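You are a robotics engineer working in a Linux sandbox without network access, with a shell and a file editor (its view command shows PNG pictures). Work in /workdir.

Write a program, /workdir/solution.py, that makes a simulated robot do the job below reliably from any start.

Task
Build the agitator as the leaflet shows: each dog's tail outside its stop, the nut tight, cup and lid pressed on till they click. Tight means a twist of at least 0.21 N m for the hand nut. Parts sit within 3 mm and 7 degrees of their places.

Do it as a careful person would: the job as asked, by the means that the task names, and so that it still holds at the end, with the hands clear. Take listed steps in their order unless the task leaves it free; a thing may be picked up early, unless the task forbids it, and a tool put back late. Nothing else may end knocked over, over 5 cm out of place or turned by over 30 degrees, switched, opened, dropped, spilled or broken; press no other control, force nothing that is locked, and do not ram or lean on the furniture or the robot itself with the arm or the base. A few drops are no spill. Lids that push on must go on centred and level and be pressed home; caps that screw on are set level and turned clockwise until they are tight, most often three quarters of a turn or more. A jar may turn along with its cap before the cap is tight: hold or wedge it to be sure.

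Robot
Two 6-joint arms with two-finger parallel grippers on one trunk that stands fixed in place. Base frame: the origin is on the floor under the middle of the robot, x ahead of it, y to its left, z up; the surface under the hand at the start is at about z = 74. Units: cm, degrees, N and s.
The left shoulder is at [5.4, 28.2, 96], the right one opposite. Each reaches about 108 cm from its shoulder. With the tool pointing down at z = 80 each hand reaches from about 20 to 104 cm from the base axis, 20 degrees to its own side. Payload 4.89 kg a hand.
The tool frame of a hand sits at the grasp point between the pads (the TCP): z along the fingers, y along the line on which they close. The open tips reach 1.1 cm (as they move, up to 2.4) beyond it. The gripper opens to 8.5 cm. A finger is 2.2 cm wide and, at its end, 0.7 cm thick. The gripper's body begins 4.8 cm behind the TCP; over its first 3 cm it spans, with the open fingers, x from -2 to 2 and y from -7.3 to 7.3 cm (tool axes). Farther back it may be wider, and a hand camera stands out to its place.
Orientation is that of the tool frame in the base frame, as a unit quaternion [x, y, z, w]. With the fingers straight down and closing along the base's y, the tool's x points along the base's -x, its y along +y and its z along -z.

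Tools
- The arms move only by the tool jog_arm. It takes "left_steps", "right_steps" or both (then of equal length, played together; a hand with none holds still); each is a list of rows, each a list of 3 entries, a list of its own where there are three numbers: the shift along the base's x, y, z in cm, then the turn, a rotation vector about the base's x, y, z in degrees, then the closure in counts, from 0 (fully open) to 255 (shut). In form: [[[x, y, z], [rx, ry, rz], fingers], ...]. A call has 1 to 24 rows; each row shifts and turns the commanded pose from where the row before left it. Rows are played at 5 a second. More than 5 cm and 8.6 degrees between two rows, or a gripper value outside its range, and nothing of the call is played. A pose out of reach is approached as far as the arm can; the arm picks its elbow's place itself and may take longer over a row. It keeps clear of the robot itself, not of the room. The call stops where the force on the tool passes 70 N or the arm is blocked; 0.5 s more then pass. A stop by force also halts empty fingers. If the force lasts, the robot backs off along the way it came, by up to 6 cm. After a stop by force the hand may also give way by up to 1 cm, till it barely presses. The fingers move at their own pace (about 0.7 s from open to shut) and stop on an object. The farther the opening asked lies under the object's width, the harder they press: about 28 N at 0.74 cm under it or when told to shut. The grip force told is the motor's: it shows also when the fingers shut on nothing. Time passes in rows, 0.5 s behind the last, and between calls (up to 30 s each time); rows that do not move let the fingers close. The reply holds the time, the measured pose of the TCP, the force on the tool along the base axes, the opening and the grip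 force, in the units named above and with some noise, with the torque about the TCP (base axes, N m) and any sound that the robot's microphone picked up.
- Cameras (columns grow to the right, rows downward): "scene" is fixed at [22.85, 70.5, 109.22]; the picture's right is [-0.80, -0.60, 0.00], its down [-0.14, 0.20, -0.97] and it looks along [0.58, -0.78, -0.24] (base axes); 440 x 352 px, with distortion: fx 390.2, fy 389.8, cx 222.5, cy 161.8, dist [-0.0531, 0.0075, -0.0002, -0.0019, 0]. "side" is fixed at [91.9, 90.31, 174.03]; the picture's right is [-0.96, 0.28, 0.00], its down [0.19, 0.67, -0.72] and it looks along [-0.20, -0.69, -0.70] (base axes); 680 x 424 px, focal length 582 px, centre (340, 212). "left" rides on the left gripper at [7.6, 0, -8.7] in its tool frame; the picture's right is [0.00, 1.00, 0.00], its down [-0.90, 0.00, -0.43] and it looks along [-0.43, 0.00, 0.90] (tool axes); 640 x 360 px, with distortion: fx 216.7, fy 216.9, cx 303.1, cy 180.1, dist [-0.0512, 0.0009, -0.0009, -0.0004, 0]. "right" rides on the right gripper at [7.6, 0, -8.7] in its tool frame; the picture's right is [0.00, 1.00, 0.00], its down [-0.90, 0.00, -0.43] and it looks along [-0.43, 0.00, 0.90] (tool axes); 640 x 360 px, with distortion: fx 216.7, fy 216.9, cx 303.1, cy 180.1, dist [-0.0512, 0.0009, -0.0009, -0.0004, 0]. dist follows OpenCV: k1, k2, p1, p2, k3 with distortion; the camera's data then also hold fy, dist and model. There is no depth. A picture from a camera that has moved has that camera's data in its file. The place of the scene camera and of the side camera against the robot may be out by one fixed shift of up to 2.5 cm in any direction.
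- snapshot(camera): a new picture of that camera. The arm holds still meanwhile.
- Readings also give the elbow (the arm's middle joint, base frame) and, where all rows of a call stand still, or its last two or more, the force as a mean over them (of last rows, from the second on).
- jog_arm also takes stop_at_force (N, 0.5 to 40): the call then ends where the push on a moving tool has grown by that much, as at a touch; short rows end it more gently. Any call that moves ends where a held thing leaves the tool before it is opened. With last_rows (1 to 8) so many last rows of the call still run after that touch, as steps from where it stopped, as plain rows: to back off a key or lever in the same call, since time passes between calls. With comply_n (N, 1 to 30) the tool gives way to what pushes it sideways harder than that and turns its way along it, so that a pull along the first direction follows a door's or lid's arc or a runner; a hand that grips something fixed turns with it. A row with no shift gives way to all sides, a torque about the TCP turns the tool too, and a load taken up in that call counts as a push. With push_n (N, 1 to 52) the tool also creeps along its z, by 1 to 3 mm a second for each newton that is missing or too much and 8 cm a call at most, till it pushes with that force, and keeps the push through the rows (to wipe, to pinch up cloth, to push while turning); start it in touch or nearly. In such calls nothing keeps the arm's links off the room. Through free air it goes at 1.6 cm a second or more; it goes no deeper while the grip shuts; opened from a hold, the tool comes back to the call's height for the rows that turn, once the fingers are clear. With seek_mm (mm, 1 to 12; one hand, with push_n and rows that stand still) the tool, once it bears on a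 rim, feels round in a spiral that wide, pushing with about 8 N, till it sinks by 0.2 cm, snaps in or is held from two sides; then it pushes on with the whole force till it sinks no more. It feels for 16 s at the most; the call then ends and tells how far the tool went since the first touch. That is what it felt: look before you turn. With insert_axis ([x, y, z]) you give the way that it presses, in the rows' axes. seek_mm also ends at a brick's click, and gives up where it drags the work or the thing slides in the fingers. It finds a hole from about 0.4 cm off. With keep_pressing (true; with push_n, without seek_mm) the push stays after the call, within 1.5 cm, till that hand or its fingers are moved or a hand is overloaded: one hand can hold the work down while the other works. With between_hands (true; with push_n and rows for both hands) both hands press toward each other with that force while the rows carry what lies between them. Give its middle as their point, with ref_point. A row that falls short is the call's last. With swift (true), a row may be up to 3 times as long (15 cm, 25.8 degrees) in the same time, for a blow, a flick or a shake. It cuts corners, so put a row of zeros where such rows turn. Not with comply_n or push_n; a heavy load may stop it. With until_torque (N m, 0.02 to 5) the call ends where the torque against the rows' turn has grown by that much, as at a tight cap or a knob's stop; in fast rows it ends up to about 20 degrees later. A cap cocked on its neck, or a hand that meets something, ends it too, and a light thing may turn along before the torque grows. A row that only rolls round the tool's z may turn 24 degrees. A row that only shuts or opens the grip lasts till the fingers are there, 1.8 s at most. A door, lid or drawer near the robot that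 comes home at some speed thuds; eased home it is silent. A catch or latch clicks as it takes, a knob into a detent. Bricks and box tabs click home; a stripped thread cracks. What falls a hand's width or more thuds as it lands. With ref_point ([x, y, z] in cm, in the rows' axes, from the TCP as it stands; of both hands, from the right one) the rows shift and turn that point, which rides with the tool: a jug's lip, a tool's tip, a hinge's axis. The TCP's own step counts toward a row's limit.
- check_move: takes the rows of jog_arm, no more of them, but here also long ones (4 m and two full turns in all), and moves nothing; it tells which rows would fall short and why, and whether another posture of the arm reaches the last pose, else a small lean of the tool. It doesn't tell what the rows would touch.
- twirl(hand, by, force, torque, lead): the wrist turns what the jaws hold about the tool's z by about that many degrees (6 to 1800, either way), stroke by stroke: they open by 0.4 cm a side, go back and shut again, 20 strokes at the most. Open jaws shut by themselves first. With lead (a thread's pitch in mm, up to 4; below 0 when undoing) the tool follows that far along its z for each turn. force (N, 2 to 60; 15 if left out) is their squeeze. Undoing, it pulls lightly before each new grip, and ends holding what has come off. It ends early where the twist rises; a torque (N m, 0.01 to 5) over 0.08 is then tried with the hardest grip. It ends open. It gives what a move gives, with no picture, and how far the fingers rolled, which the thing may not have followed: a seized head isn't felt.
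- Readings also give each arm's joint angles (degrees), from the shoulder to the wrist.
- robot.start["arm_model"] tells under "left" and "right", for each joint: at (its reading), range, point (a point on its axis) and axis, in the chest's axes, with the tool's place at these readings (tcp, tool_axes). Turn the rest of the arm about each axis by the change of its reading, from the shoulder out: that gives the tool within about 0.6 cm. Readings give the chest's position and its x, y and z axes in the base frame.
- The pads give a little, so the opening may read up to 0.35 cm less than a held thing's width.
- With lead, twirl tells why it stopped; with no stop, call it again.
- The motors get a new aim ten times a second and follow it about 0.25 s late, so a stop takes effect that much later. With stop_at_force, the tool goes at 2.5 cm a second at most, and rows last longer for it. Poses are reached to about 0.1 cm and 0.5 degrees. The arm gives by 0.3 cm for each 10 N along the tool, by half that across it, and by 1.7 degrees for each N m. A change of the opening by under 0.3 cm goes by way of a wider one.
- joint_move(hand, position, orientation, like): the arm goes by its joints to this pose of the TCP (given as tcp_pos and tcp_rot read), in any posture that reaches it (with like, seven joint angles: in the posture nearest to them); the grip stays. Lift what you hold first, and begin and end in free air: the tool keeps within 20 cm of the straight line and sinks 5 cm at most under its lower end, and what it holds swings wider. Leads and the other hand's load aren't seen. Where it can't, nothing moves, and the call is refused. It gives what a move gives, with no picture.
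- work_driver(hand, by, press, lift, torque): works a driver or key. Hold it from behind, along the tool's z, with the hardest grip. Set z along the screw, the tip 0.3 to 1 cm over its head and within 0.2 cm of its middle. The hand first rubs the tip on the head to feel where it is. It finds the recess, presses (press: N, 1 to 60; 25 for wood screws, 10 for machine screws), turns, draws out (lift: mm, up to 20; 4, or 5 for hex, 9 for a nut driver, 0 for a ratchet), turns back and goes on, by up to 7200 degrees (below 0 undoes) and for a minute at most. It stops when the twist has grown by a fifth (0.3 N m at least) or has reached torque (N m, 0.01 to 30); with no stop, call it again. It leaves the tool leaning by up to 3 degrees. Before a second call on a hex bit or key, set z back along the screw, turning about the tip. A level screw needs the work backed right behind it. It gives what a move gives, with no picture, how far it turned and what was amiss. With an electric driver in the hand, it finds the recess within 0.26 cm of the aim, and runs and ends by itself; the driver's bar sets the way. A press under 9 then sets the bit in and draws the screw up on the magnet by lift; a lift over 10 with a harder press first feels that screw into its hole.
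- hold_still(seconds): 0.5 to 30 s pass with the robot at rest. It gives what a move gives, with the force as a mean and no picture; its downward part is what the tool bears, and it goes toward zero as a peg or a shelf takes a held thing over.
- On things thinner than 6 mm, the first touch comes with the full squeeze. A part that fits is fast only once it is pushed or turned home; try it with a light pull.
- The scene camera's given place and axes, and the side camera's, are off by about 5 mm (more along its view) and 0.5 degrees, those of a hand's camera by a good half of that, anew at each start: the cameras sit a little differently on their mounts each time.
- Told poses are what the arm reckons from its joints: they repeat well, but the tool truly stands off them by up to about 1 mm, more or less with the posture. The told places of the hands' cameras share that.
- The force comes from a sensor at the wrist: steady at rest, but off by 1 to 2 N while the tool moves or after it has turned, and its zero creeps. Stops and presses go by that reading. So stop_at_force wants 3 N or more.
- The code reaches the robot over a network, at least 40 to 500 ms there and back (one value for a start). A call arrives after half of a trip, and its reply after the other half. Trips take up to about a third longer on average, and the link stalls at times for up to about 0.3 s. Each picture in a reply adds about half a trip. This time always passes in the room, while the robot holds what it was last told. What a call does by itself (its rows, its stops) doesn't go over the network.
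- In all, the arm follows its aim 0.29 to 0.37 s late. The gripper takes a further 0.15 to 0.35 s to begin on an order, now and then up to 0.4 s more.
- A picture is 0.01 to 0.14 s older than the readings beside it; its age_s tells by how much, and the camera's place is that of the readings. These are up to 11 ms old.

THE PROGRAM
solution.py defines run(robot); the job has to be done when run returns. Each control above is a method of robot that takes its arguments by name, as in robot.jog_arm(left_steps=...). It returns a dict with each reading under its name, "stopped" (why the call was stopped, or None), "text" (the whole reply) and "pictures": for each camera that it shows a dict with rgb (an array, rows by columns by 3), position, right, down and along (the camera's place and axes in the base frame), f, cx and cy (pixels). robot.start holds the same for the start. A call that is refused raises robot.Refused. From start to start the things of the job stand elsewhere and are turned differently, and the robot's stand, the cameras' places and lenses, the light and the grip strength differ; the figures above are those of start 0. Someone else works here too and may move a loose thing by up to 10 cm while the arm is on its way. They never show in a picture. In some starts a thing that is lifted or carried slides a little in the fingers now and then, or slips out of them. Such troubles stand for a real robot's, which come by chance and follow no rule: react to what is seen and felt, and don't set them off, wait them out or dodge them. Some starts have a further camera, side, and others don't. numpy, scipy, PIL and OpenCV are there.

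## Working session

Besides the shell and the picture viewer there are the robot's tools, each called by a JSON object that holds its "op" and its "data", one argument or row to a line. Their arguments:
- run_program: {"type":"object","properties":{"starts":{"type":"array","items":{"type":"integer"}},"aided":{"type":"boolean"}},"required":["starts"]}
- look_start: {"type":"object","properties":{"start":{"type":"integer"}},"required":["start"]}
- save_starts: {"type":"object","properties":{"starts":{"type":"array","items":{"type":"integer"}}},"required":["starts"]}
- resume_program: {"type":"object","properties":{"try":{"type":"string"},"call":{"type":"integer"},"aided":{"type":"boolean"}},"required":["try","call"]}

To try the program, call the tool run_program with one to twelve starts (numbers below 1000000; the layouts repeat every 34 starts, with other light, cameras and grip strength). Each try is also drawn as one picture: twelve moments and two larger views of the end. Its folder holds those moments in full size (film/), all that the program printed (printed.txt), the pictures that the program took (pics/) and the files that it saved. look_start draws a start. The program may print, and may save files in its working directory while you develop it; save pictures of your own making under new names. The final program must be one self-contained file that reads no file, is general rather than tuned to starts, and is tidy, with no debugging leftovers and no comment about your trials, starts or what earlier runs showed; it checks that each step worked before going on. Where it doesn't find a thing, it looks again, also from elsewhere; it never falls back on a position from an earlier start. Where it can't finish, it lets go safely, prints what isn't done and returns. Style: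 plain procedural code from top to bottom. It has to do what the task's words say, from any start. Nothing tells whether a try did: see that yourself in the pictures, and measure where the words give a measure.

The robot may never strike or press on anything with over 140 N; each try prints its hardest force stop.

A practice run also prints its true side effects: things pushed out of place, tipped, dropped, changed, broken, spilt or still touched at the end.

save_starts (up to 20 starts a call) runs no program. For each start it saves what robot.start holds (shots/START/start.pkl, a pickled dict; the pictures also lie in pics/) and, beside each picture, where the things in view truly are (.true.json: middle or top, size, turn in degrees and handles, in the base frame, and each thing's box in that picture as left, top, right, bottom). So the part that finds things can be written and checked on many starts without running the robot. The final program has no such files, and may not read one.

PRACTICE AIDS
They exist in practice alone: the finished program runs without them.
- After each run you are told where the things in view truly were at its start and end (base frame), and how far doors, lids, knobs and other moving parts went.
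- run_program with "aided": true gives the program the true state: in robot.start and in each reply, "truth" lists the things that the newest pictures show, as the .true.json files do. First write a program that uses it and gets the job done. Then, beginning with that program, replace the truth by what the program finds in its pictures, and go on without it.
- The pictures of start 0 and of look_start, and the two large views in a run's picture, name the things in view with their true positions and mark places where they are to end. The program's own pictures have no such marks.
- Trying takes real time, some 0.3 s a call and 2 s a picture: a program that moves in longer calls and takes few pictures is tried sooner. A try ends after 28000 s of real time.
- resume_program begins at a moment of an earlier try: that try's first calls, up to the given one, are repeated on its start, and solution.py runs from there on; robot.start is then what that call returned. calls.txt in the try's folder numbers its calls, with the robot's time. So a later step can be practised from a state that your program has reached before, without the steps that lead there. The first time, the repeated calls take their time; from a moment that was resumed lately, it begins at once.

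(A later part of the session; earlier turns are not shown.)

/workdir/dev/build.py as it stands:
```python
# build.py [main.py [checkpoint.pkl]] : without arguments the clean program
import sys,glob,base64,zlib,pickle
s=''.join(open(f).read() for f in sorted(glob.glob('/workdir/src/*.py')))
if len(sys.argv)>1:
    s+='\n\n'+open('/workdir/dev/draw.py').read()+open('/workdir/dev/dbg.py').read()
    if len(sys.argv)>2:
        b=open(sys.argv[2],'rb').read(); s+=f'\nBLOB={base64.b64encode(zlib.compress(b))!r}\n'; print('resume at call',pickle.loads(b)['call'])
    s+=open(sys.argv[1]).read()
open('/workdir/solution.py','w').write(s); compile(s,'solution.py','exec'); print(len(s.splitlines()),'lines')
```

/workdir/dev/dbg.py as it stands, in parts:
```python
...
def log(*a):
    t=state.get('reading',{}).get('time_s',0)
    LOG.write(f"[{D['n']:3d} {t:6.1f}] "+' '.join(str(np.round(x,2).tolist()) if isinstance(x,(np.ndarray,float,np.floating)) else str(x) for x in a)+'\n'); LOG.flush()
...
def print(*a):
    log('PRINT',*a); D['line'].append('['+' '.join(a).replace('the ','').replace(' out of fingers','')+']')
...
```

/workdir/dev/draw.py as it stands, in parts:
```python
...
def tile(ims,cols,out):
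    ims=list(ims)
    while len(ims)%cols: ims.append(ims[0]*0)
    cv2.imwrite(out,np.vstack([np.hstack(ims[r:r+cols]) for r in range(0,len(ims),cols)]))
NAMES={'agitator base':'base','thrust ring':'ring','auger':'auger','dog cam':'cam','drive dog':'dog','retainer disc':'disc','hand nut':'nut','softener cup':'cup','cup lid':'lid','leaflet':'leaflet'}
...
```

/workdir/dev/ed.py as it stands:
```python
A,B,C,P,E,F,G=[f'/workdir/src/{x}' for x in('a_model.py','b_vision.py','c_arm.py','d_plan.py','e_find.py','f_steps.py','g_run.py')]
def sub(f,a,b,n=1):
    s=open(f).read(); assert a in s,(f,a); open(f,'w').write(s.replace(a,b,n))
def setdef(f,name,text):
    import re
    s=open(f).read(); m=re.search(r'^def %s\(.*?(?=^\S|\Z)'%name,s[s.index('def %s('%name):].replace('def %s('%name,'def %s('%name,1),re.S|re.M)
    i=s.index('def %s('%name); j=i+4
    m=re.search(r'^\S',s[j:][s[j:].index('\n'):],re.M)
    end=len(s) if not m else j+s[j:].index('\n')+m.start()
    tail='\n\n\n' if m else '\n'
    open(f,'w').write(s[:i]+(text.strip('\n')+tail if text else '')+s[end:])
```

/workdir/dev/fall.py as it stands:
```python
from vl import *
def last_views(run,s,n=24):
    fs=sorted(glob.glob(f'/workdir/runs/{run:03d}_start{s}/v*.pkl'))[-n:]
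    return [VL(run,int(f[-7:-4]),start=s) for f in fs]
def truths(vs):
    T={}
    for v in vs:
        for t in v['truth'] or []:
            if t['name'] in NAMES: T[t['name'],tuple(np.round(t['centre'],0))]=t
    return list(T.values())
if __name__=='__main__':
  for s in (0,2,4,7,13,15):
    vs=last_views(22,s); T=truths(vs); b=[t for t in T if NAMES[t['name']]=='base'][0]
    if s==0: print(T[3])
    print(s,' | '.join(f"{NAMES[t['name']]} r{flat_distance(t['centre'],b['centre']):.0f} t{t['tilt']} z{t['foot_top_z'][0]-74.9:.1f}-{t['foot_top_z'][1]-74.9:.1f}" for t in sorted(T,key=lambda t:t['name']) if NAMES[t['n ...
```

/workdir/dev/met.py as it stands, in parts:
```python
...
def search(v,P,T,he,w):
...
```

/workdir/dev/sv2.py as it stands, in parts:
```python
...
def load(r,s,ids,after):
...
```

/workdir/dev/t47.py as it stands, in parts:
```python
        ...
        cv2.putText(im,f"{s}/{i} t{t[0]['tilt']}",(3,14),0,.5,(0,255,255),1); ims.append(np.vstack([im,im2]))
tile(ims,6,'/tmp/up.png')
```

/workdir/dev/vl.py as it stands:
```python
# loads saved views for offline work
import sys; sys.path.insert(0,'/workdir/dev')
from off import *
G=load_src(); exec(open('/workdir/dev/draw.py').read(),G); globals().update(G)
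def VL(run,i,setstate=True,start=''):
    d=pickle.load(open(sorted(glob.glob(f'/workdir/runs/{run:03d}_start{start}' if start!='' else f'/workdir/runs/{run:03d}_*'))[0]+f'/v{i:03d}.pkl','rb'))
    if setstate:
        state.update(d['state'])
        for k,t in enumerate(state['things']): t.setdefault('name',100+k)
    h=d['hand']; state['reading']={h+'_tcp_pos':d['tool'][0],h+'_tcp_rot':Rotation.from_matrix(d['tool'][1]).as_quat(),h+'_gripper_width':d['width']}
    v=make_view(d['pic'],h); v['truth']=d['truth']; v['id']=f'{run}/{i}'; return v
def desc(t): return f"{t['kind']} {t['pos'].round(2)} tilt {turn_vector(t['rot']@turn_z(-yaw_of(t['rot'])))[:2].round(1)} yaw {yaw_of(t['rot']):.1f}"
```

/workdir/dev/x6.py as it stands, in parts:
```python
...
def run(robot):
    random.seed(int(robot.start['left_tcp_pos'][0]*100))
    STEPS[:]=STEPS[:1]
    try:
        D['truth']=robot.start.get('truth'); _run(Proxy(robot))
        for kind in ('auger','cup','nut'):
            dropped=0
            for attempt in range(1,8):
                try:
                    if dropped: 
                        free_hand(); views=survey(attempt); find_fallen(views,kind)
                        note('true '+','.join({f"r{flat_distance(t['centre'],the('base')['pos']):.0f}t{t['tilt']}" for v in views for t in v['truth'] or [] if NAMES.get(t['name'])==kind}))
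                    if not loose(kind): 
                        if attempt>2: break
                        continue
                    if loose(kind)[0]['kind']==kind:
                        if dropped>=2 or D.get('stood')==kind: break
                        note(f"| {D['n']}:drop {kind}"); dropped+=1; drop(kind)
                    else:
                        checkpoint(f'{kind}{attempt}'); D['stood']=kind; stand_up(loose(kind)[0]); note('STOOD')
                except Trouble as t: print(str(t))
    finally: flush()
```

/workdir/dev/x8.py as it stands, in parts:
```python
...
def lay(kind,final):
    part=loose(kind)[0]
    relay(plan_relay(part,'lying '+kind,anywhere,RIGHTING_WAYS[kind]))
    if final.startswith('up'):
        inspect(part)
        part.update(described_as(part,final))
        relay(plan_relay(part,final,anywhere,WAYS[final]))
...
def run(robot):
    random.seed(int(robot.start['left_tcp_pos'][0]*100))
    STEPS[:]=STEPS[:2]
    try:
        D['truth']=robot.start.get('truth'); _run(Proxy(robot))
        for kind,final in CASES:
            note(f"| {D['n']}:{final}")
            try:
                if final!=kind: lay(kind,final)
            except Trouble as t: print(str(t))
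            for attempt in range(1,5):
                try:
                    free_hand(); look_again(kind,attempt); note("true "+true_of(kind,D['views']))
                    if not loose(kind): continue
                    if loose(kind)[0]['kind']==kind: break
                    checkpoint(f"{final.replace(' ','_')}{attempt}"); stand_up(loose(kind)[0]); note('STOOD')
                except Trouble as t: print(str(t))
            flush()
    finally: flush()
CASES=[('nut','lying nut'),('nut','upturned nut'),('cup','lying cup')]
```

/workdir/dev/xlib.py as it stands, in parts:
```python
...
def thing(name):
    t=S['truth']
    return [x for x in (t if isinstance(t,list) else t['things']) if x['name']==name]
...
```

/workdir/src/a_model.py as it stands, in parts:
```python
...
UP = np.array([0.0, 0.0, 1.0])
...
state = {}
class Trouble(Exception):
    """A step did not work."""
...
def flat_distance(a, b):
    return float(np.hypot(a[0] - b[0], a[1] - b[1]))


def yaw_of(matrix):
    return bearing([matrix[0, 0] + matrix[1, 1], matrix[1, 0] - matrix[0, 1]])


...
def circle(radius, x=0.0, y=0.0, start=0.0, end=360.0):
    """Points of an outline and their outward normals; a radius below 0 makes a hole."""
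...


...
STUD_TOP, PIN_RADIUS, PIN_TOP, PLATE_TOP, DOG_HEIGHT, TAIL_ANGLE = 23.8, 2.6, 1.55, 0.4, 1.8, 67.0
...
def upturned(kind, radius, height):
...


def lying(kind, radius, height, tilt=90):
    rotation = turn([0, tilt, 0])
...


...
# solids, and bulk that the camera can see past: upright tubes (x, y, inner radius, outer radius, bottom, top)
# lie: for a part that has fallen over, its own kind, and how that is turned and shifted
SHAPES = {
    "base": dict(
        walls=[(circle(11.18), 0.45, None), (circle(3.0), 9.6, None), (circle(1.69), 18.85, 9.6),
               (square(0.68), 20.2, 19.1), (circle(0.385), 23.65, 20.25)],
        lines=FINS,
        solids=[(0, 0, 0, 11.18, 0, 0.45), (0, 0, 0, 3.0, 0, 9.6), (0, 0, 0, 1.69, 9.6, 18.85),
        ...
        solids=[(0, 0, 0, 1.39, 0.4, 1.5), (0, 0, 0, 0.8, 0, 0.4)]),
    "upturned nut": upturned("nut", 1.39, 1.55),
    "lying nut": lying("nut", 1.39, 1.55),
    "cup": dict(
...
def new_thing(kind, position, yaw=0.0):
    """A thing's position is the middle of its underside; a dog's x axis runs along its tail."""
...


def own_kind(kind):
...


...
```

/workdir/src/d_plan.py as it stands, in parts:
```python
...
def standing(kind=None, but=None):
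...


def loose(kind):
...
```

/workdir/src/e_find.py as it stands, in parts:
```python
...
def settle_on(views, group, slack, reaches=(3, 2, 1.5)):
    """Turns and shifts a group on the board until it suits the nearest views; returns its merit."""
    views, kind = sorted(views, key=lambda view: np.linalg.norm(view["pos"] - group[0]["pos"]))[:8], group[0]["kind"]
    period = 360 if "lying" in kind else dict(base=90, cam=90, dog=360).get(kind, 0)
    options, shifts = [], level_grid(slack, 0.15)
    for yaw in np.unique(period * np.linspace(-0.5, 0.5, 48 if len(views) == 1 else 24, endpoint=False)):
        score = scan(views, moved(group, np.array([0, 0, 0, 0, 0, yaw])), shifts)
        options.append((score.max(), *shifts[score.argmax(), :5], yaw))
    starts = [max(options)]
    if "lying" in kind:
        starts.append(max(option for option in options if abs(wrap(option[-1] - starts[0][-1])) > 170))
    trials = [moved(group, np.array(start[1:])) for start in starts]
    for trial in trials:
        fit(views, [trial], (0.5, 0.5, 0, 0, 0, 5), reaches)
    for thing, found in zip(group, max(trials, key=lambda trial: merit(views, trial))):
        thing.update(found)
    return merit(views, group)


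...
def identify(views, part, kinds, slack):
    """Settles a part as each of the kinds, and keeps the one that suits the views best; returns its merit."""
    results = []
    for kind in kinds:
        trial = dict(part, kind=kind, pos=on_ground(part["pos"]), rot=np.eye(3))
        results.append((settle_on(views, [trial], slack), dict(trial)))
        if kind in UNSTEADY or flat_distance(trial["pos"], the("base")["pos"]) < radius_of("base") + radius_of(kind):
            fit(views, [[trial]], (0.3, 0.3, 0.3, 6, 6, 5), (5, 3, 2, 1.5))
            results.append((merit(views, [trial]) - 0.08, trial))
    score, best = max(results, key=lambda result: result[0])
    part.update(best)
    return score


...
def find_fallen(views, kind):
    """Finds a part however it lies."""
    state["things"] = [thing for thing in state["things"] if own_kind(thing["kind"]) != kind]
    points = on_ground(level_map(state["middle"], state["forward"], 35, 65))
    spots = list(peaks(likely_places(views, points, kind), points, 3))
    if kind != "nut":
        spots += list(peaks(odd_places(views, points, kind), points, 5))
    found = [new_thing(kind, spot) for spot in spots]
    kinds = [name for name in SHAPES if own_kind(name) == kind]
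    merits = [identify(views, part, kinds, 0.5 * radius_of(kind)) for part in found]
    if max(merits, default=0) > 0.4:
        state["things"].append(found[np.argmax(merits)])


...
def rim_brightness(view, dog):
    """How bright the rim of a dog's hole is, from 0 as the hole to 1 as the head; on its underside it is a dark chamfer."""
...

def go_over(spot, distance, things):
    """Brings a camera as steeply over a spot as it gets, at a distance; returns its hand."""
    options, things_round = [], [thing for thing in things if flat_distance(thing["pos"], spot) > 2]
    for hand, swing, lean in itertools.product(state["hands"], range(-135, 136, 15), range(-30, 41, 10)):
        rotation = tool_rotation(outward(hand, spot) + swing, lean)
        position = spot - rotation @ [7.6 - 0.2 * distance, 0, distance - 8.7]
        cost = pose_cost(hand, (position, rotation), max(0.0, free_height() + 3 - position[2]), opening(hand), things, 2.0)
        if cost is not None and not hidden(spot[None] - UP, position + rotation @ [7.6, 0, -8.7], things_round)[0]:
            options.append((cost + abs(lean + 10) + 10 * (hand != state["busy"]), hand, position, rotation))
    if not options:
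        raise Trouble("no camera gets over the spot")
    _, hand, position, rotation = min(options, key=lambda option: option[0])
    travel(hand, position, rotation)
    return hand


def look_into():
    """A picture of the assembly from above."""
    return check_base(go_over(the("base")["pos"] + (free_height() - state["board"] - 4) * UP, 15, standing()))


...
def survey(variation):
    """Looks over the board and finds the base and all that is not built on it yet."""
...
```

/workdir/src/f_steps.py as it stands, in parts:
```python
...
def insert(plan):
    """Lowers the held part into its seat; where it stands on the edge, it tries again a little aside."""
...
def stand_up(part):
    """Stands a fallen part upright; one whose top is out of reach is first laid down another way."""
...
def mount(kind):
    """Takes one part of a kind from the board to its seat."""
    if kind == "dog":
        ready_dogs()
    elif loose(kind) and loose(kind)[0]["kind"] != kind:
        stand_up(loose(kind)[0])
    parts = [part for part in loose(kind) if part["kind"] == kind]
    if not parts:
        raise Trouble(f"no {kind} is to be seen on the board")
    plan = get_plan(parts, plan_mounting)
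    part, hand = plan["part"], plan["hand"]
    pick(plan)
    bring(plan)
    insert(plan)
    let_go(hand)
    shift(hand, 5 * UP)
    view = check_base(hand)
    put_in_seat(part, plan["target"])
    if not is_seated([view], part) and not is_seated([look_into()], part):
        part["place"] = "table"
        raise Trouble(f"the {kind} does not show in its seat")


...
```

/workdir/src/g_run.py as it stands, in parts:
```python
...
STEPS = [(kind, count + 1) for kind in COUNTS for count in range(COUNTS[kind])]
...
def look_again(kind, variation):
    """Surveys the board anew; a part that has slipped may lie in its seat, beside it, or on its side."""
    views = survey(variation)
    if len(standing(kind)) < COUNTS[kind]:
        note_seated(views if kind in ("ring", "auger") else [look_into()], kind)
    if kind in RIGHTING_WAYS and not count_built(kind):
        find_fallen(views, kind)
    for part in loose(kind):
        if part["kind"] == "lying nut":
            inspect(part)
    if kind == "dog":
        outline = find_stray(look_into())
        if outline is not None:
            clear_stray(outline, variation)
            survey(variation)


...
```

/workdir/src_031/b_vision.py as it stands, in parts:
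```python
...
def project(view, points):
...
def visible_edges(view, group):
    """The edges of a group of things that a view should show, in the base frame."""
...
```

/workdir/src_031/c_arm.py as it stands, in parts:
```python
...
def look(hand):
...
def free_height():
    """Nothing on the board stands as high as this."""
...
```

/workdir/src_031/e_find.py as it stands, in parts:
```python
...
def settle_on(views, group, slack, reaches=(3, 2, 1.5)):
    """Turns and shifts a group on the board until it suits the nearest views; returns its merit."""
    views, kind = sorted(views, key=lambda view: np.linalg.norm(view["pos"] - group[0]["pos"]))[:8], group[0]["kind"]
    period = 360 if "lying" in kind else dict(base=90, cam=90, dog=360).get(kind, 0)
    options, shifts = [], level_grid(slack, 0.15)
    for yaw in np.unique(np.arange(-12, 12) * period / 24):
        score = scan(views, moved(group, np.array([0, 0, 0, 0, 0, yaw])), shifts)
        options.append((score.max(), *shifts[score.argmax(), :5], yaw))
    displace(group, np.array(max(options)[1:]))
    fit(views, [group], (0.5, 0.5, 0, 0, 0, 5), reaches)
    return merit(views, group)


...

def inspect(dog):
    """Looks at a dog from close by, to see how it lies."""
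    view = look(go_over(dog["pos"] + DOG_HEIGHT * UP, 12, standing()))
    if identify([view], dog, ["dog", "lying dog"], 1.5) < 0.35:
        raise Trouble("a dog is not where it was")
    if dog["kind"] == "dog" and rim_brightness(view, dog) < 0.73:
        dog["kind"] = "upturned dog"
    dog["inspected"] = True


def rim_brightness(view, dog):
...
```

```bash
cd /workdir; cat > /tmp/e1.py <<'EOF'
import sys; sys.path.insert(0,'/workdir/dev')
from ed import *
setdef(E,'inspect','''
def inspect(dog):
    """Looks at a dog from close by, to see how it lies."""
    view = look(go_over(dog["pos"] + DOG_HEIGHT * UP, 12))
    if identify([view], dog, ["dog", "lying dog"], 1.5) < 0.35:
        raise Trouble("a dog is not where it was")
    if dog["kind"] == "dog" and rim_brightness(view, dog) < 0.73:
        dog["kind"] = "upturned dog"
    dog["inspected"] = True
''')
sub(G,'''    for part in loose(kind):
        if part["kind"] == "lying nut":
            inspect(part)
''','')
sub(E,'''        state["things"].append(found[np.argmax(merits)])
''','''        part = found[np.argmax(merits)]
        state["things"].append(part)
        if kind == "nut":
            identify([look(go_over(part["pos"] + UP, 13, 30))], part, kinds, 1.0)
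''')
sub(E,'''def go_over(spot, distance, things):
    """Brings a camera as steeply over a spot as it gets, at a distance; returns its hand."""
    options, things_round = [], [thing for thing in things if flat_distance(thing["pos"], spot) > 2]
''','''def go_over(spot, distance, slant=0):
    """Brings a camera to a distance from a spot, looking down as nearly at this slant as it gets; returns its hand."""
    options, things = [], standing()
    things_round = [thing for thing in things if flat_distance(thing["pos"], spot) > 2]
''')
sub(E,'cost + abs(lean + 10) + 10','cost + abs(lean + 10 - slant) + 10')
sub(E,'''(free_height() - state["board"] - 4) * UP, 15, standing()))''','''(free_height() - state["board"] - 4) * UP, 15))''')
sub(F,'''        stand_up(loose(kind)[0])
''','''        stand_up(loose(kind)[0])
        find_fallen(survey(0), kind)
''')
sub(F,'''f"no {kind} is to be seen on the board"''','''f"no {kind} is seen to stand on the board"''')
sub('/workdir/dev/x8.py','''        inspect(part)
''','''        identify([look(go_over(part["pos"] + UP, 13, 30))], part, ['lying nut'], 1.5)
''')
sub('/workdir/dev/x8.py',"CASES=[('nut','lying nut'),('nut','upturned nut'),('cup','lying cup')]","CASES=[('nut','lying nut'),('nut','upturned nut')]")
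sub('/workdir/dev/x8.py',"STEPS[:]=STEPS[:2]","STEPS[:]=STEPS[:1]")
EOF
python /tmp/e1.py; grep -n "go_over" src/*.py; python dev/build.py dev/x8.py
```

```text
src/e_find.py:218:            identify([look(go_over(part["pos"] + UP, 13, 30))], part, kinds, 1.0)
src/e_find.py:234:    view = look(go_over(dog["pos"] + DOG_HEIGHT * UP, 12))
src/e_find.py:306:def go_over(spot, distance, slant=0):
src/e_find.py:325:    return check_base(go_over(the("base")["pos"] + (free_height() - state["board"] - 4) * UP, 15))
2069 lines
```

{"op": "run_program", "data": {
  "starts": [2,4,7,21],
  "aided": true
}}

```text
start 2: the program ran to its end; ended at 573 s after 241 calls; force stops 0; side effects: none; picture: runs/033_start2/film.png
truly, at the start (base frame, cm): agitator base middle [78.7, -6.3, 86.8], turned -91.0 degrees; thrust ring middle [79.9, 36.0, 75.3], turned 143.0 degrees; auger middle [78.6, 16.9, 79.7], turned 37.0 degrees; dog cam middle [69.6, -29.5, 75.7], turned 37.0 degrees; drive dog middle [59.7, -37.3, 75.8], turned -21.0 degrees; drive dog middle [61.1, -31.4, 75.8], turned 44.0 degrees; drive dog middle [68.1, -37.5, 75.8], turned 136.0 degrees; drive dog middle [89.5, -24.0, 75.8], turned 157.0 degrees; retainer disc middle [64.6, 23.5, 76.0], turned -76.0 degrees; hand nut middle [80.8, 27.1, 75.7], turned -25.0 degrees; softener cup middle [66.4, -47.5, 79.1], turned 75.0 degrees; cup lid middle [82.6, -43.8, 76.1], turned 11.0 degrees
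truly, at the end (base frame, cm): agitator base middle [78.7, -6.3, 86.8], turned -91.0 degrees; thrust ring middle [78.6, -6.3, 84.8], turned 116.0 degrees; auger middle [78.6, 16.9, 79.7], turned 37.0 degrees; dog cam middle [69.6, -29.5, 75.7], turned 37.0 degrees; drive dog middle [59.7, -37.3, 75.8], turned -21.0 degrees; drive dog middle [61.1, -31.4, 75.8], turned 44.0 degrees; drive dog middle [68.1, -37.5, 75.8], turned 136.0 degrees; drive dog middle [89.5, -24.0, 75.8], turned 157.0 degrees; retainer disc middle [64.6, 23.5, 76.0], turned -76.0 degrees; hand nut middle [63.2, -23.4, 75.7], turned 28.0 degrees; softener cup middle [66.4, -47.5, 79.1], turned 75.0 degrees; cup lid middle [82.6, -43.8, 76.1], turned 11.0 degrees; agitator kit board middle [86.7, -6.5, 74.9], turned -91.0 degrees; leaflet middle [103.2, -29.4, 88.2], turned -91.0 degrees
| 0:ring S0@4 t-0.05 l40/24 x1 -0.45 m0.53 [The agitator is built.] | 57:lying nut l40/30R S1@71 ODD{('nut',(66.2,12.4,76.2)):90} il0.32(90) F:lying nut0.48 true t90 r40/28R STOOD S2@114 in0.32 F:nut0.59 true t0
| 143:upturned nut r40/28R il0.30(90) r40/28R [upturned nut slipped] S1@170 ODD{('nut',(63.4,-20.8,76.2)):90} il0.24(90) F:lying nut0.48 true t90 r40/30R STOOD S2@212 in0.33 F:nut0.60 true t0

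start 4: the program ran to its end; ended at 468 s after 199 calls; force stops 0; side effects: none; picture: runs/033_start4/film.png
truly, at the start (base frame, cm): agitator base middle [80.8, 0.5, 86.8], turned -90.0 degrees; thrust ring middle [69.8, 19.1, 75.3], turned -90.0 degrees; auger middle [86.9, 20.8, 79.7], turned 26.0 degrees; dog cam middle [74.6, -23.0, 75.7], turned 34.0 degrees; drive dog middle [63.7, -37.9, 75.8], turned 42.0 degrees; drive dog middle [62.7, -14.9, 75.8], turned -14.0 degrees; drive dog middle [85.8, -30.0, 75.8], turned -122.0 degrees; drive dog middle [68.0, -35.6, 75.8], turned 0.0 degrees; retainer disc middle [87.0, 35.2, 76.0], turned -43.0 degrees; hand nut middle [75.1, 39.0, 75.7], turned -123.0 degrees; softener cup middle [86.7, -20.0, 79.1], turned -90.0 degrees; cup lid middle [80.3, -41.9, 76.1], turned 174.0 degrees
truly, at the end (base frame, cm): 
| 0:ring S0@4 t-0.11 l40/24 x1 -0.53 m0.52 [The agitator is built.] | 57:lying nut l40/26R S1@70 ODD{('nut',(66.0,37.7,76.2)):90} il0.46(90) F:lying nut0.46 true t90 l40/29R STOOD S2@114 in0.43 F:nut0.62 true t0
| 142:upturned nut l40/28R il0.33(90) l40/47R S1@171 ODD{('nut',(65.8,11.6,75.7)):180} in0.27(180) F:nut0.37 true t180

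start 7: the program ran to its end; ended at 490 s after 200 calls; force stops 0; side effects: none; picture: runs/033_start7/film.png
truly, at the start (base frame, cm): agitator base middle [83.8, -1.8, 86.8], turned -90.0 degrees; thrust ring middle [82.5, 36.1, 75.3], turned 147.0 degrees; auger middle [85.8, 23.8, 79.7], turned 93.0 degrees; dog cam middle [72.4, -42.3, 75.7], turned -73.0 degrees; drive dog middle [72.2, -21.7, 75.8], turned 140.0 degrees; drive dog middle [66.0, -20.0, 75.8], turned 9.0 degrees; drive dog middle [83.6, -45.3, 75.8], turned 117.0 degrees; drive dog middle [74.9, -30.8, 75.8], turned -68.0 degrees; retainer disc middle [70.0, 35.6, 76.0], turned -33.0 degrees; hand nut middle [75.7, 24.1, 75.7], turned -176.0 degrees; softener cup middle [89.8, -22.3, 79.1], turned -90.0 degrees; cup lid middle [89.2, -35.3, 76.1], turned -90.0 degrees
truly, at the end (base frame, cm): agitator base middle [83.8, -1.8, 86.8], turned -90.0 degrees; thrust ring middle [83.8, -1.8, 84.8], turned 170.0 degrees; auger middle [85.8, 23.8, 79.7], turned 93.0 degrees; dog cam middle [72.4, -42.3, 75.7], turned -73.0 degrees; drive dog middle [72.2, -21.7, 75.8], turned 140.0 degrees; drive dog middle [66.0, -20.0, 75.8], turned 9.0 degrees; drive dog middle [83.6, -45.3, 75.8], turned 117.0 degrees; drive dog middle [74.9, -30.8, 75.8], turned -68.0 degrees; retainer disc middle [70.0, 35.6, 76.0], turned -33.0 degrees; hand nut middle [68.3, -24.9, 75.7], turned 176.0 degrees; softener cup middle [89.8, -22.3, 79.1], turned -90.0 degrees; cup lid middle [89.2, -35.3, 76.1], turned -90.0 degrees; agitator kit board middle [91.8, -1.8, 74.9], turned -90.0 degrees; leaflet middle [108.8, -24.3, 88.2], turned -90.0 degrees
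| 0:ring S0@4 t-0.11 l40/25 x1 -0.50 m0.46 [The agitator is built.] | 58:lying nut r40/50R S1@74 ODD{('nut',(69.1,-27.3,76.2)):90} il0.46(90) F:lying nut0.55 true t90 r40/31R STOOD S2@116 in0.43 F:nut0.64 true t0
| 144:upturned nut l40/28R il0.40(90) r40/36R [upturned nut slipped] S1@172 ODD{('nut',(68.3,-24.9,75.7)):180} in0.42(180) F:nut0.47 true t180

start 21: the program ran to its end; ended at 635 s after 279 calls; force stops 0; side effects: none; picture: runs/033_start21/film.png
truly, at the start (base frame, cm): agitator base middle [78.8, -9.7, 86.8], turned -88.0 degrees; thrust ring middle [71.6, 21.8, 75.3], turned -52.0 degrees; auger middle [84.7, 22.2, 79.7], turned -168.0 degrees; dog cam middle [70.9, -29.4, 75.7], turned -88.0 degrees; drive dog middle [63.1, -38.2, 75.8], turned 141.0 degrees; drive dog middle [73.4, -51.4, 75.8], turned -92.0 degrees; drive dog middle [77.9, -29.9, 75.8], turned 50.0 degrees; drive dog middle [62.6, -28.3, 75.8], turned 88.0 degrees; retainer disc middle [75.8, 32.9, 76.0], turned 89.0 degrees; hand nut middle [74.6, 11.1, 75.7], turned -162.0 degrees; softener cup middle [85.4, -30.0, 79.1], turned -88.0 degrees; cup lid middle [87.5, -43.0, 76.1], turned -116.0 degrees
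truly, at the end (base frame, cm): agitator base middle [78.8, -9.7, 86.8], turned -88.0 degrees; thrust ring middle [78.8, -9.7, 84.8], turned -68.0 degrees; auger middle [84.7, 22.2, 79.7], turned -168.0 degrees; dog cam middle [70.9, -29.4, 75.7], turned -88.0 degrees; drive dog middle [63.1, -38.2, 75.8], turned 141.0 degrees; drive dog middle [73.4, -51.4, 75.8], turned -92.0 degrees; drive dog middle [77.9, -29.9, 75.8], turned 50.0 degrees; drive dog middle [62.6, -28.3, 75.8], turned 88.0 degrees; retainer disc middle [75.8, 32.9, 76.0], turned 89.0 degrees; hand nut middle [59.1, -46.1, 74.8], turned -168.0 degrees; softener cup middle [85.4, -30.0, 79.1], turned -88.0 degrees; cup lid middle [87.5, -43.0, 76.1], turned -116.0 degrees; agitator kit board middle [86.8, -9.5, 74.9], turned -88.0 degrees
| 0:ring S0@4 t-0.08 r40/24 x2 -0.50 m0.41 [The agitator is built.] | 62:lying nut l40/27R S1@77 ODD{('nut',(66.5,7.1,76.2)):90} il0.28(90) F:lying nut0.49 true t90 l40/27R STOOD S2@121 in0.16 F:nut0.61 true t0
| 149:upturned nut r40/27R il0.17 [part is out of reach] S1@166 ODD{('nut',(59.1,-46.1,74.8)):0} m0.29! F: true t0 S2@195 ODD{('nut',(59.1,-46.1,74.8)):0} m0.27! F: true t0 S3@224 ODD{('nut',(59.1,-46.1,74.8)):0} m0.31 true t0 S4@253 ODD{('nut',(59.1,-46.1,74.8)):0} true t0
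```

```bash
cd /workdir; cd dev; cat > t49.py <<'EOF'
from fall import *
import re
ims=[]
def crop(v,c,h,size=190):
    u=project(v,c[None])[0]; x,y=u.astype(int); im=np.pad(v['lens']['rgb'],((60,60),(60,60),(0,0)))[y+60-h:y+60+h,x+60-h:x+60+h,::-1].astype(np.float32)
    im=(255*np.clip(im/np.percentile(im,99.5),0,1)**.6).astype(np.uint8)
    return cv2.resize(im,(size,size),interpolation=cv2.INTER_CUBIC),lambda p:((project(v,p)-[x-h,y-h]+.5)*size/2/h-.5)
for s in (2,4,7,21):
  for i in re.findall(r'IDENT (\d+)',open(f'/workdir/runs/033_start{s}/log.txt').read()):
    v=VL(33,int(i),start=s); nut=[t for t in state['things'] if own_kind(t['kind'])=='nut'][0]; t=[t for t in v['truth'] if t['name']=='hand nut']
    if not t: continue
    t=t[0]; kind={0:'nut',90:'lying nut',180:'upturned nut'}[t['tilt']]
    p=dict(nut); r=identify([v],p,[kind],1.0)
    im,pr=crop(v,np.array(t['centre']),42); im2=im.copy()
    for a in pr(visible_edges(v,[p])[0]): cv2.circle(im2,tuple(int(round(x)) for x in a),1,(0,0,255),-1)
    cv2.putText(im,f"{s}/{i} {r:.2f}",(3,14),0,.5,(0,255,255),1)
    ims.append(np.vstack([im,im2]))
tile(ims,8,'/tmp/up.png')
EOF
python t49.py
```

```text
(no output)
```

View /tmp/up.png

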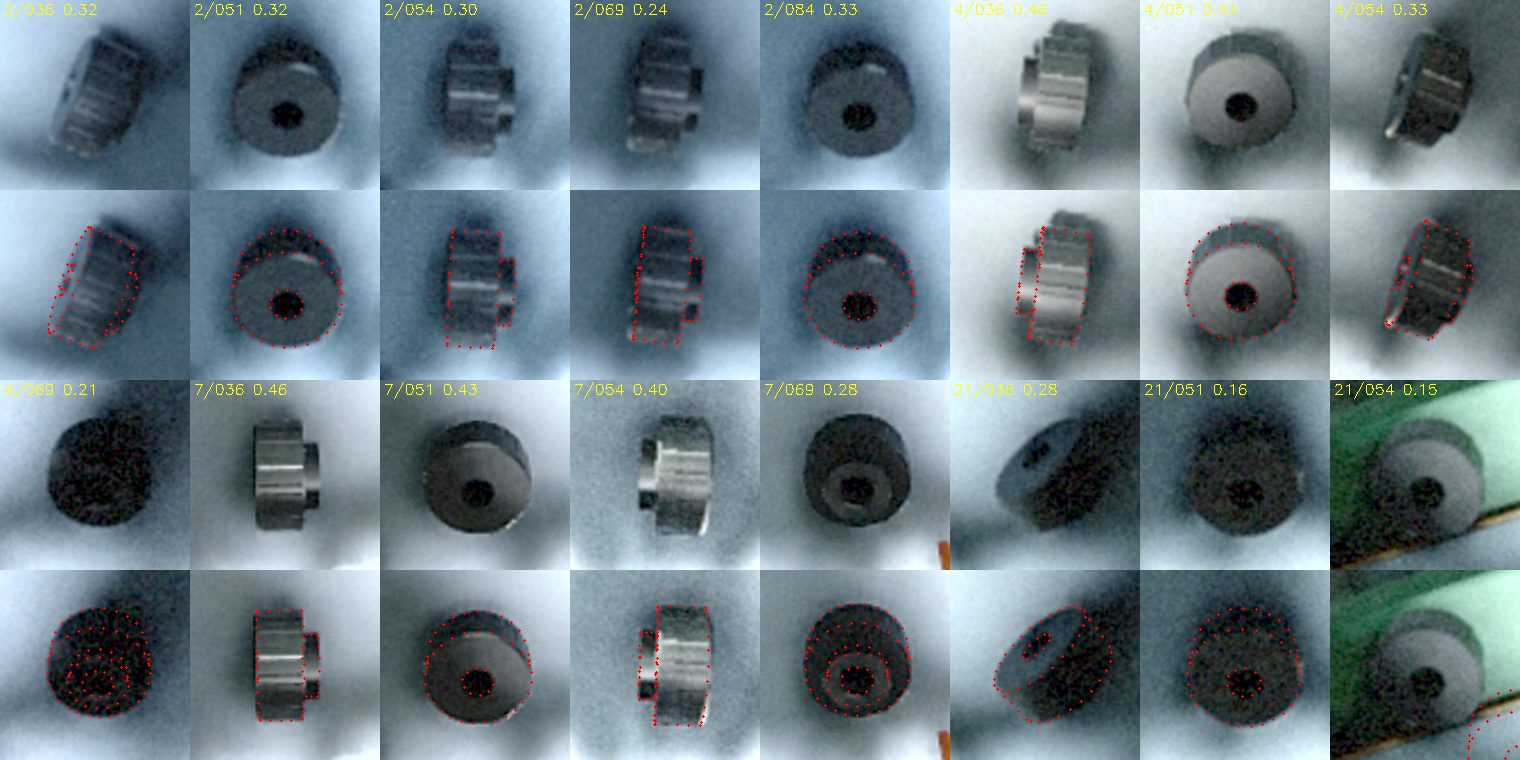

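```bash
cd /workdir/dev; cat > t53.py <<'EOF'
from fall import *
import re,sys,os
hole=(circle(-0.41), None, 0.0)
variants=dict(none=[(circle(0.8),0.4,None),hole],full=[(circle(0.8),0.4,0.0),hole],body=[hole],end=[(circle(0.8),None,0.0),hole])
dirs=sorted(glob.glob('/workdir/runs/03[123]_start*')+glob.glob('/workdir/runs/028_start*'))
for d in dirs[int(sys.argv[1])::2]:
    run,s=os.path.basename(d).split('_start'); run=int(run)
    L=open(d+'/log.txt').read().split('\n'); ids=[]; cur=[]
    for l in L:
        m=re.search(r'\] look (\d+)',l)
        if m: cur.append(int(m.group(1)))
        if re.search(r'NOTE S\d',l): cur=[]
        if 'NOTE F:' in l and 'nut' in l and 'lying' not in l: ids.append(cur[:12])
        if run==28 and '] board' in l and not ids: ids.append(cur[:12])
    for cur in ids:
        views=[VL(run,i,start=s) for i in cur]
        nxt=pickle.load(open(d+f'/v{cur[0]-1 if run>28 else cur[-1]+2:03d}.pkl','rb'))['state']
        state.update(nxt); state['things']=[t for t in nxt['things'] if own_kind(t['kind'])!='nut' and t['place']!='hand']
        T=[t for v in views for t in v['truth'] if NAMES.get(t['name'])=='nut'][-1]
        out=[]
        up=identify(views,new_thing('nut',[*T['centre'][:2],75]),['nut'],0.7)
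        for name,var in variants.items():
            SHAPES['nut']['low_walls']=var
            out.append(f"{name} {identify(views,new_thing('nut',[*T['centre'][:2],75]),['upturned nut'],0.7)-up:+.2f}")
        print('t',T['tilt'],run,s,cur[0],f'{up:.2f}',*out,flush=True)
EOF
(python t53.py 0 > /tmp/n.txt &  python t53.py 1 > /tmp/c.txt; wait); cat /tmp/n.txt /tmp/c.txt | sort
```

```text
t 0 28 124 3 0.74 none -0.14 full -0.27 body -0.07 end -0.20
t 0 28 125 3 0.73 none -0.14 full -0.25 body -0.07 end -0.18
t 0 28 126 3 0.73 none -0.16 full -0.24 body -0.10 end -0.18
t 0 28 127 3 0.75 none -0.14 full -0.30 body -0.07 end -0.19
t 0 28 128 3 0.68 none -0.11 full -0.21 body -0.04 end -0.14
t 0 28 129 3 0.72 none -0.10 full -0.22 body -0.03 end -0.15
t 0 28 130 3 0.78 none -0.15 full -0.27 body -0.07 end -0.19
t 0 28 131 3 0.60 none -0.08 full -0.19 body -0.02 end -0.13
t 0 28 132 3 0.78 none -0.20 full -0.32 body -0.12 end -0.25
t 0 28 133 3 0.60 none -0.07 full -0.17 body -0.00 end -0.11
t 0 28 134 3 0.70 none -0.15 full -0.26 body -0.07 end -0.20
t 0 28 135 3 0.68 none -0.18 full -0.29 body -0.12 end -0.23
t 0 31 13 31 0.64 none -0.15 full -0.28 body -0.10 end -0.22
t 0 32 13 30 0.61 none -0.12 full -0.24 body -0.06 end -0.18
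t 0 32 13 60 0.63 none -0.15 full -0.26 body -0.09 end -0.20
t 0 32 2 76 0.57 none -0.00 full -0.14 body +0.06 end -0.07
t 0 33 2 39 0.57 none -0.07 full -0.18 body -0.01 end -0.13
t 0 33 2 72 0.59 none -0.10 full -0.22 body -0.04 end -0.16
t 0 33 21 39 0.60 none -0.09 full -0.20 body -0.04 end -0.15
t 0 33 4 39 0.67 none -0.13 full -0.22 body -0.07 end -0.16
t 0 33 7 39 0.71 none -0.10 full -0.22 body -0.02 end -0.14
t 180 31 2 60 0.54 none +0.07 full -0.04 body +0.11 end +0.01
t 180 31 7 103 0.59 none +0.04 full -0.08 body +0.09 end -0.03
t 180 32 2 59 0.59 none +0.06 full -0.07 body +0.13 end -0.01
t 180 32 4 45 0.53 none +0.05 full -0.03 body +0.10 end +0.01
t 180 32 4 62 0.55 none +0.08 full -0.04 body +0.12 end +0.00
t 180 32 7 59 0.60 none +0.01 full -0.09 body +0.04 end -0.05
t 180 32 7 76 0.61 none +0.06 full -0.04 body +0.09 end -0.00
t 180 33 4 57 0.54 none +0.08 full -0.05 body +0.12 end +0.00
t 180 33 7 57 0.65 none -0.00 full -0.11 body +0.02 end -0.08
```

```bash
cd /workdir; grep -h "SEATED" runs/0{24,28,29,30,31,32,33}_start*/log.txt | awk '{for(i=1;i<=NF;i++) if($i=="SEATED"){print $(i+2),$(i+1),$(i+4)}}' | sort | awk '{k=$1" "$2; a[k]=a[k]" "$3} END{for(k in a) print k":"a[k]}' | sort | cut -c1-330
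```

```text
auger True: 0.62 0.69 0.71 0.71 0.72 0.74 0.74 0.75 0.75 0.75 0.76 0.76 0.77 0.77 0.77 0.77 0.77 0.77 0.77 0.77 0.77 0.78 0.78 0.78 0.78 0.78 0.78 0.78 0.78 0.78 0.79 0.79 0.79 0.79 0.79 0.79 0.79 0.79 0.79 0.79 0.8 0.8 0.8
cam True: 0.33 0.34 0.37 0.38 0.4 0.4 0.42 0.42 0.42 0.43 0.43 0.44 0.44 0.45 0.45 0.45 0.46 0.47 0.47 0.49 0.49 0.5 0.52 0.52 0.52 0.53 0.53 0.53 0.54 0.54 0.56 0.56 0.56 0.6
cup False: 0.06 0.06 0.06 0.1
cup True: 0.66 0.67 0.68 0.69 0.7 0.71 0.72 0.72 0.74 0.75 0.75 0.75 0.76 0.77 0.77 0.77 0.77 0.77 0.78 0.78 0.79 0.8 0.8 0.8
disc True: 0.49 0.54 0.55 0.56 0.56 0.56 0.57 0.57 0.58 0.58 0.58 0.58 0.59 0.59 0.59 0.59 0.59 0.6 0.61 0.61 0.61 0.61 0.61 0.61 0.62 0.62 0.62 0.63 0.63 0.63 0.64 0.64
dog False: 0.12 0.18 0.18 0.21
dog True: 0.45 0.47 0.47 0.48 0.48 0.48 0.49 0.49 0.49 0.49 0.49 0.5 0.5 0.5 0.5 0.5 0.5 0.51 0.51 0.52 0.52 0.52 0.52 0.52 0.53 0.53 0.53 0.53 0.53 0.53 0.53 0.53 0.53 0.53 0.53 0.54 0.54 0.54 0.54 0.54 0.54 0.54 0.54 0.54 0.54 0.54 0.55 0.55 0.55 0.55 0.55 0.55 0.55 0.55 0.56 0.56 0.56 0.56 0.56 0.56 0.57 0.57 0.57 0.57 0.57 0
lid True: 0.5 0.51 0.52 0.52 0.52 0.53 0.53 0.54 0.55 0.56 0.57 0.58 0.58 0.59 0.59 0.6 0.61 0.61 0.62 0.62 0.62 0.63 0.63
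nut False: 0.27 0.29
nut True: 0.3 0.31 0.37 0.38 0.39 0.39 0.41 0.41 0.42 0.43 0.43 0.43 0.43 0.43 0.43 0.44 0.46 0.46 0.46 0.47 0.48 0.48 0.49 0.49 0.51 0.51 0.52 0.53 0.53 0.53 0.56 0.59 0.59
ring True: 0.41 0.41 0.41 0.44 0.45 0.45 0.46 0.46 0.47 0.47 0.47 0.47 0.47 0.48 0.48 0.48 0.48 0.49 0.49 0.5 0.5 0.5 0.51 0.51 0.51 0.51 0.51 0.52 0.52 0.52 0.52 0.52 0.52 0.53 0.53 0.53 0.53 0.54 0.54 0.55 0.55 0.56 0.57 0.57 0.57 0.58 0.6
```

```bash
cd /workdir; cat > /tmp/e1.py <<'EOF'
import sys; sys.path.insert(0,'/workdir/dev')
from ed import *
sub(E,'''        part = found[np.argmax(merits)]
        state["things"].append(part)
        if kind == "nut":
            identify([look(go_over(part["pos"] + UP, 13, 30))], part, kinds, 1.0)
''','''        state["things"].append(found[np.argmax(merits)])
''')
sub(E,'''def go_over(spot, distance, slant=0):
    """Brings a camera to a distance from a spot, looking down as nearly at this slant as it gets; returns its hand."""
''','''def go_over(spot, distance):
    """Brings a camera as steeply over a spot as it gets, at a distance; returns its hand."""
''')
sub(E,'cost + abs(lean + 10 - slant) + 10','cost + abs(lean + 10) + 10')
sub(E,'np.unique(period * np.linspace(-0.5, 0.5, 48 if len(views) == 1 else 24, endpoint=False))','np.unique(np.arange(-12, 12) * period / 24)')
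sub(E,'''        results.append((settle_on(views, [trial], slack), dict(trial)))
''','''        results.append((settle_on(views, [trial], slack) * SHAPES[kind].get("faint", 1), dict(trial)))
''')
sub(A,'''    "upturned nut": upturned("nut", 1.39, 1.55),''','''    "upturned nut": dict(upturned("nut", 1.39, 1.55), faint=1.28),''')
sub(A,'''# lie: for a part that has fallen over, its own kind, and how that is turned and shifted
''','''# lie: for a part that has fallen over, its own kind, and how that is turned and shifted
# faint: how much more its edges count, since many of them lie grey on grey
''')
sub('/workdir/dev/x8.py','go_over(part["pos"] + UP, 13, 30)','go_over(part["pos"] + UP, 13)')
EOF
python /tmp/e1.py; cd dev; cat > t54.py <<'EOF'
from fall import *
import re,sys,os
dirs=sorted(glob.glob('/workdir/runs/03[123]_start*'))
for d in dirs[int(sys.argv[1])::2]:
    run,s=os.path.basename(d).split('_start'); run=int(run)
    L=open(d+'/log.txt').read().split('\n'); ids=[]; cur=[]
    for l in L:
        m=re.search(r'\] look (\d+)',l)
        if m: cur.append(int(m.group(1)))
        if re.search(r'NOTE S\d',l): cur=[]
        if 'NOTE F:' in l and 'nut' in l: ids.append(cur[:12])
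    for cur in ids:
        views=[VL(run,i,start=s) for i in cur]
        nxt=pickle.load(open(d+f'/v{cur[0]-1:03d}.pkl','rb'))['state']
        state.update(nxt); state['things']=[t for t in nxt['things'] if t['place']!='hand']
        T=[t for v in views for t in v['truth'] if NAMES.get(t['name'])=='nut'][-1]
        find_fallen(views,'nut'); p=standing('nut')
        print('t',T['tilt'],run,s,cur[0],p and (p[0]['kind'],round(yaw_of(p[0]['rot'])),round(flat_distance(p[0]['pos'],T['centre']),2)),flush=True)
EOF
(python t54.py 0 > /tmp/n.txt &  python t54.py 1 > /tmp/c.txt; wait); cat /tmp/n.txt /tmp/c.txt | sort | tr -d "'()" | paste - - -
```

```text
t 0 31 13 31 nut, 0, 0.03	t 0 32 13 30 nut, 0, 0.1	t 0 32 13 60 nut, 0, 0.09
t 0 32 2 76 nut, 0, 0.11	t 0 33 2 39 nut, 0, 0.04	t 0 33 2 72 nut, 0, 0.06
t 0 33 21 39 nut, 0, 0.25	t 0 33 4 39 nut, 0, 0.09	t 0 33 7 39 nut, 0, 0.11
t 180 31 2 60 upturned nut, 0, 0.14	t 180 31 7 103 upturned nut, 0, 0.08	t 180 32 2 59 upturned nut, 0, 0.03
t 180 32 4 45 upturned nut, 0, 0.06	t 180 32 4 62 upturned nut, 0, 0.04	t 180 32 7 59 upturned nut, 0, 0.05
t 180 32 7 76 upturned nut, 0, 0.14	t 180 33 4 57 upturned nut, 0, 0.07	t 180 33 7 57 upturned nut, 0, 0.11
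t 90 31 13 47 lying nut, 59, 0.09	t 90 31 13 61 lying nut, 57, 0.08	t 90 31 13 75 lying nut, 58, 0.04
t 90 31 13 89 lying nut, 57, 0.09	t 90 31 2 105 lying nut, 124, 0.04	t 90 31 2 119 lying nut, 125, 0.16
t 90 31 2 133 lying nut, 123, 0.01	t 90 31 2 147 upturned nut, 0, 0.36	t 90 31 2 46 lying nut, 33, 0.16
t 90 31 2 75 lying nut, 123, 0.02	t 90 31 2 89 upturned nut, 0, 0.38	t 90 31 4 103 lying nut, 57, 0.11
t 90 31 4 117 lying nut, 57, 0.16	t 90 31 4 131 lying nut, 57, 0.18	t 90 31 4 31 lying nut, 57, 0.16
t 90 31 4 45 lying nut, 57, 0.12	t 90 31 4 59 lying nut, 57, 0.14	t 90 31 4 73 lying nut, 57, 0.18
t 90 31 4 89 lying nut, 57, 0.16	t 90 31 7 118 lying nut, -121, 0.07	t 90 31 7 132 upturned nut, 0, 0.25
t 90 31 7 31 lying nut, 66, 0.05	t 90 31 7 45 lying nut, 65, 0.05	t 90 31 7 59 lying nut, 65, 0.03
t 90 31 7 73 lying nut, 66, 0.05	t 90 31 7 89 lying nut, 65, 0.04	t 90 32 13 45 lying nut, 120, 0.02
t 90 32 2 44 lying nut, 60, 0.17	t 90 32 4 30 lying nut, -89, 0.04	t 90 32 7 44 lying nut, -89, 0.33
t 90 33 2 24 lying nut, -89, 0.11	t 90 33 2 57 lying nut, -92, 0.11	t 90 33 21 24 upturned nut, 0, 0.22
t 90 33 4 24 lying nut, -88, 0.35	t 90 33 7 24 lying nut, 91, 0.38	
```

```bash
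cd /workdir; cat > /tmp/e1.py <<'EOF'
import sys; sys.path.insert(0,'/workdir/dev')
from ed import *
sub(A,'''    "lying nut": lying("nut", 1.39, 1.55),''','''    "lying nut": dict(lying("nut", 1.39, 1.55), faint=1.1),''')
EOF
python /tmp/e1.py; cd dev; (python t54.py 0 > /tmp/n.txt &  python t54.py 1 > /tmp/c.txt; wait); cat /tmp/n.txt /tmp/c.txt | tr -d "'(),"| awk '{print $2,$6}' | sort | uniq -c; cd ..
```

```text
      9 0 nut
      9 180 upturned
     35 90 lying
```

```bash
cd /workdir; awk 'length>120{print FILENAME":"FNR": "$0}' src/*.py; python dev/build.py; python -m pyflakes solution.py 2>&1 | head; python - <<'EOF'
import re
s=open('/workdir/solution.py').read()
for n in re.findall(r'^def (\w+)',s,re.M)+re.findall(r'\b([A-Z][A-Z_]{2,})\b',s):
    if len(re.findall(r'\b'+n+r'\b',s))<2: print('unused',n)
EOF
```

```text
src/a_model.py:121:         bulk=[(0, 0, 0, r, 0, top) for r, top in ((10.5, 0.6), (9.5, 0.9), (8, 1.3), (6.5, 2.2), (5, 4.5), (1.69, 19.1))]),
src/c_arm.py:43:         position = position - max(0.0, 0.6 - posture(hand, position, rotation)[0]) * turn_z(outward(hand, position))[:, 0]
src/c_arm.py:222:             balls += [(x, y, z, 0) for y, z in np.unique(outline, axis=0) for x in np.linspace(-half, half, int(half * 2) + 3)]
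src/d_plan.py:165:         options = [best_heading(hand, way, lean, place_of(dog), standing(but=dog), True) for lean in (TIP_FROM, 0, TIP_TO)]
src/d_plan.py:212:         ways.append(Way(heading, width, low, 0.8, ahead, width / 2 - across.max(), 30 * width + 60 * low + 25 * abs(ahead),
src/e_find.py:81:             free &= np.hypot(x, y) > (0.6 if own_kind(thing["kind"]) == "dog" else radius_of(thing["kind"])) + radius - 0.4
src/e_find.py:171:     score = free_places(points, RIMS[kind][0][0], the("base")) * (1 if kind == "dog" else rim_map(views, points, kind, 0.15))
src/e_find.py:225:     blobs = [blob for blob in blobs if len(blob) * (0.3 * CELL) ** 2 > 0.6 and flat_distance(blob.mean(0), the("base")["pos"]) < 4.4]
src/e_find.py:240:     """How bright the rim of a dog's hole is, from 0 as the hole to 1 as the head; on its underside it is a dark chamfer."""
src/e_find.py:242:     hole, rim, head = sample(view["image"], project(view, dog["pos"] + rings @ dog["rot"].T), cv2.INTER_CUBIC)[..., 0].mean(1)
src/e_find.py:270:             fit([view for view in views if view["hand"] == hand], groups, (0.4, 0.4, lift, 0, 0, 2), reaches, CAMERA_PLAY)
src/e_find.py:310:         cost = pose_cost(hand, (position, rotation), max(0.0, free_height() + 3 - position[2]), opening(hand), things, 2.0)
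src/f_steps.py:209:     return merit(views, [trial]) > (0.38 if part["kind"] == "dog" else 0.3) and np.linalg.norm(trial["pos"] - part["pos"]) < 0.3 \
1873 lines
python3.13: No module named pyflakes
unused TCP
unused INTER_LINEAR
unused MORPH_TOPHAT
```

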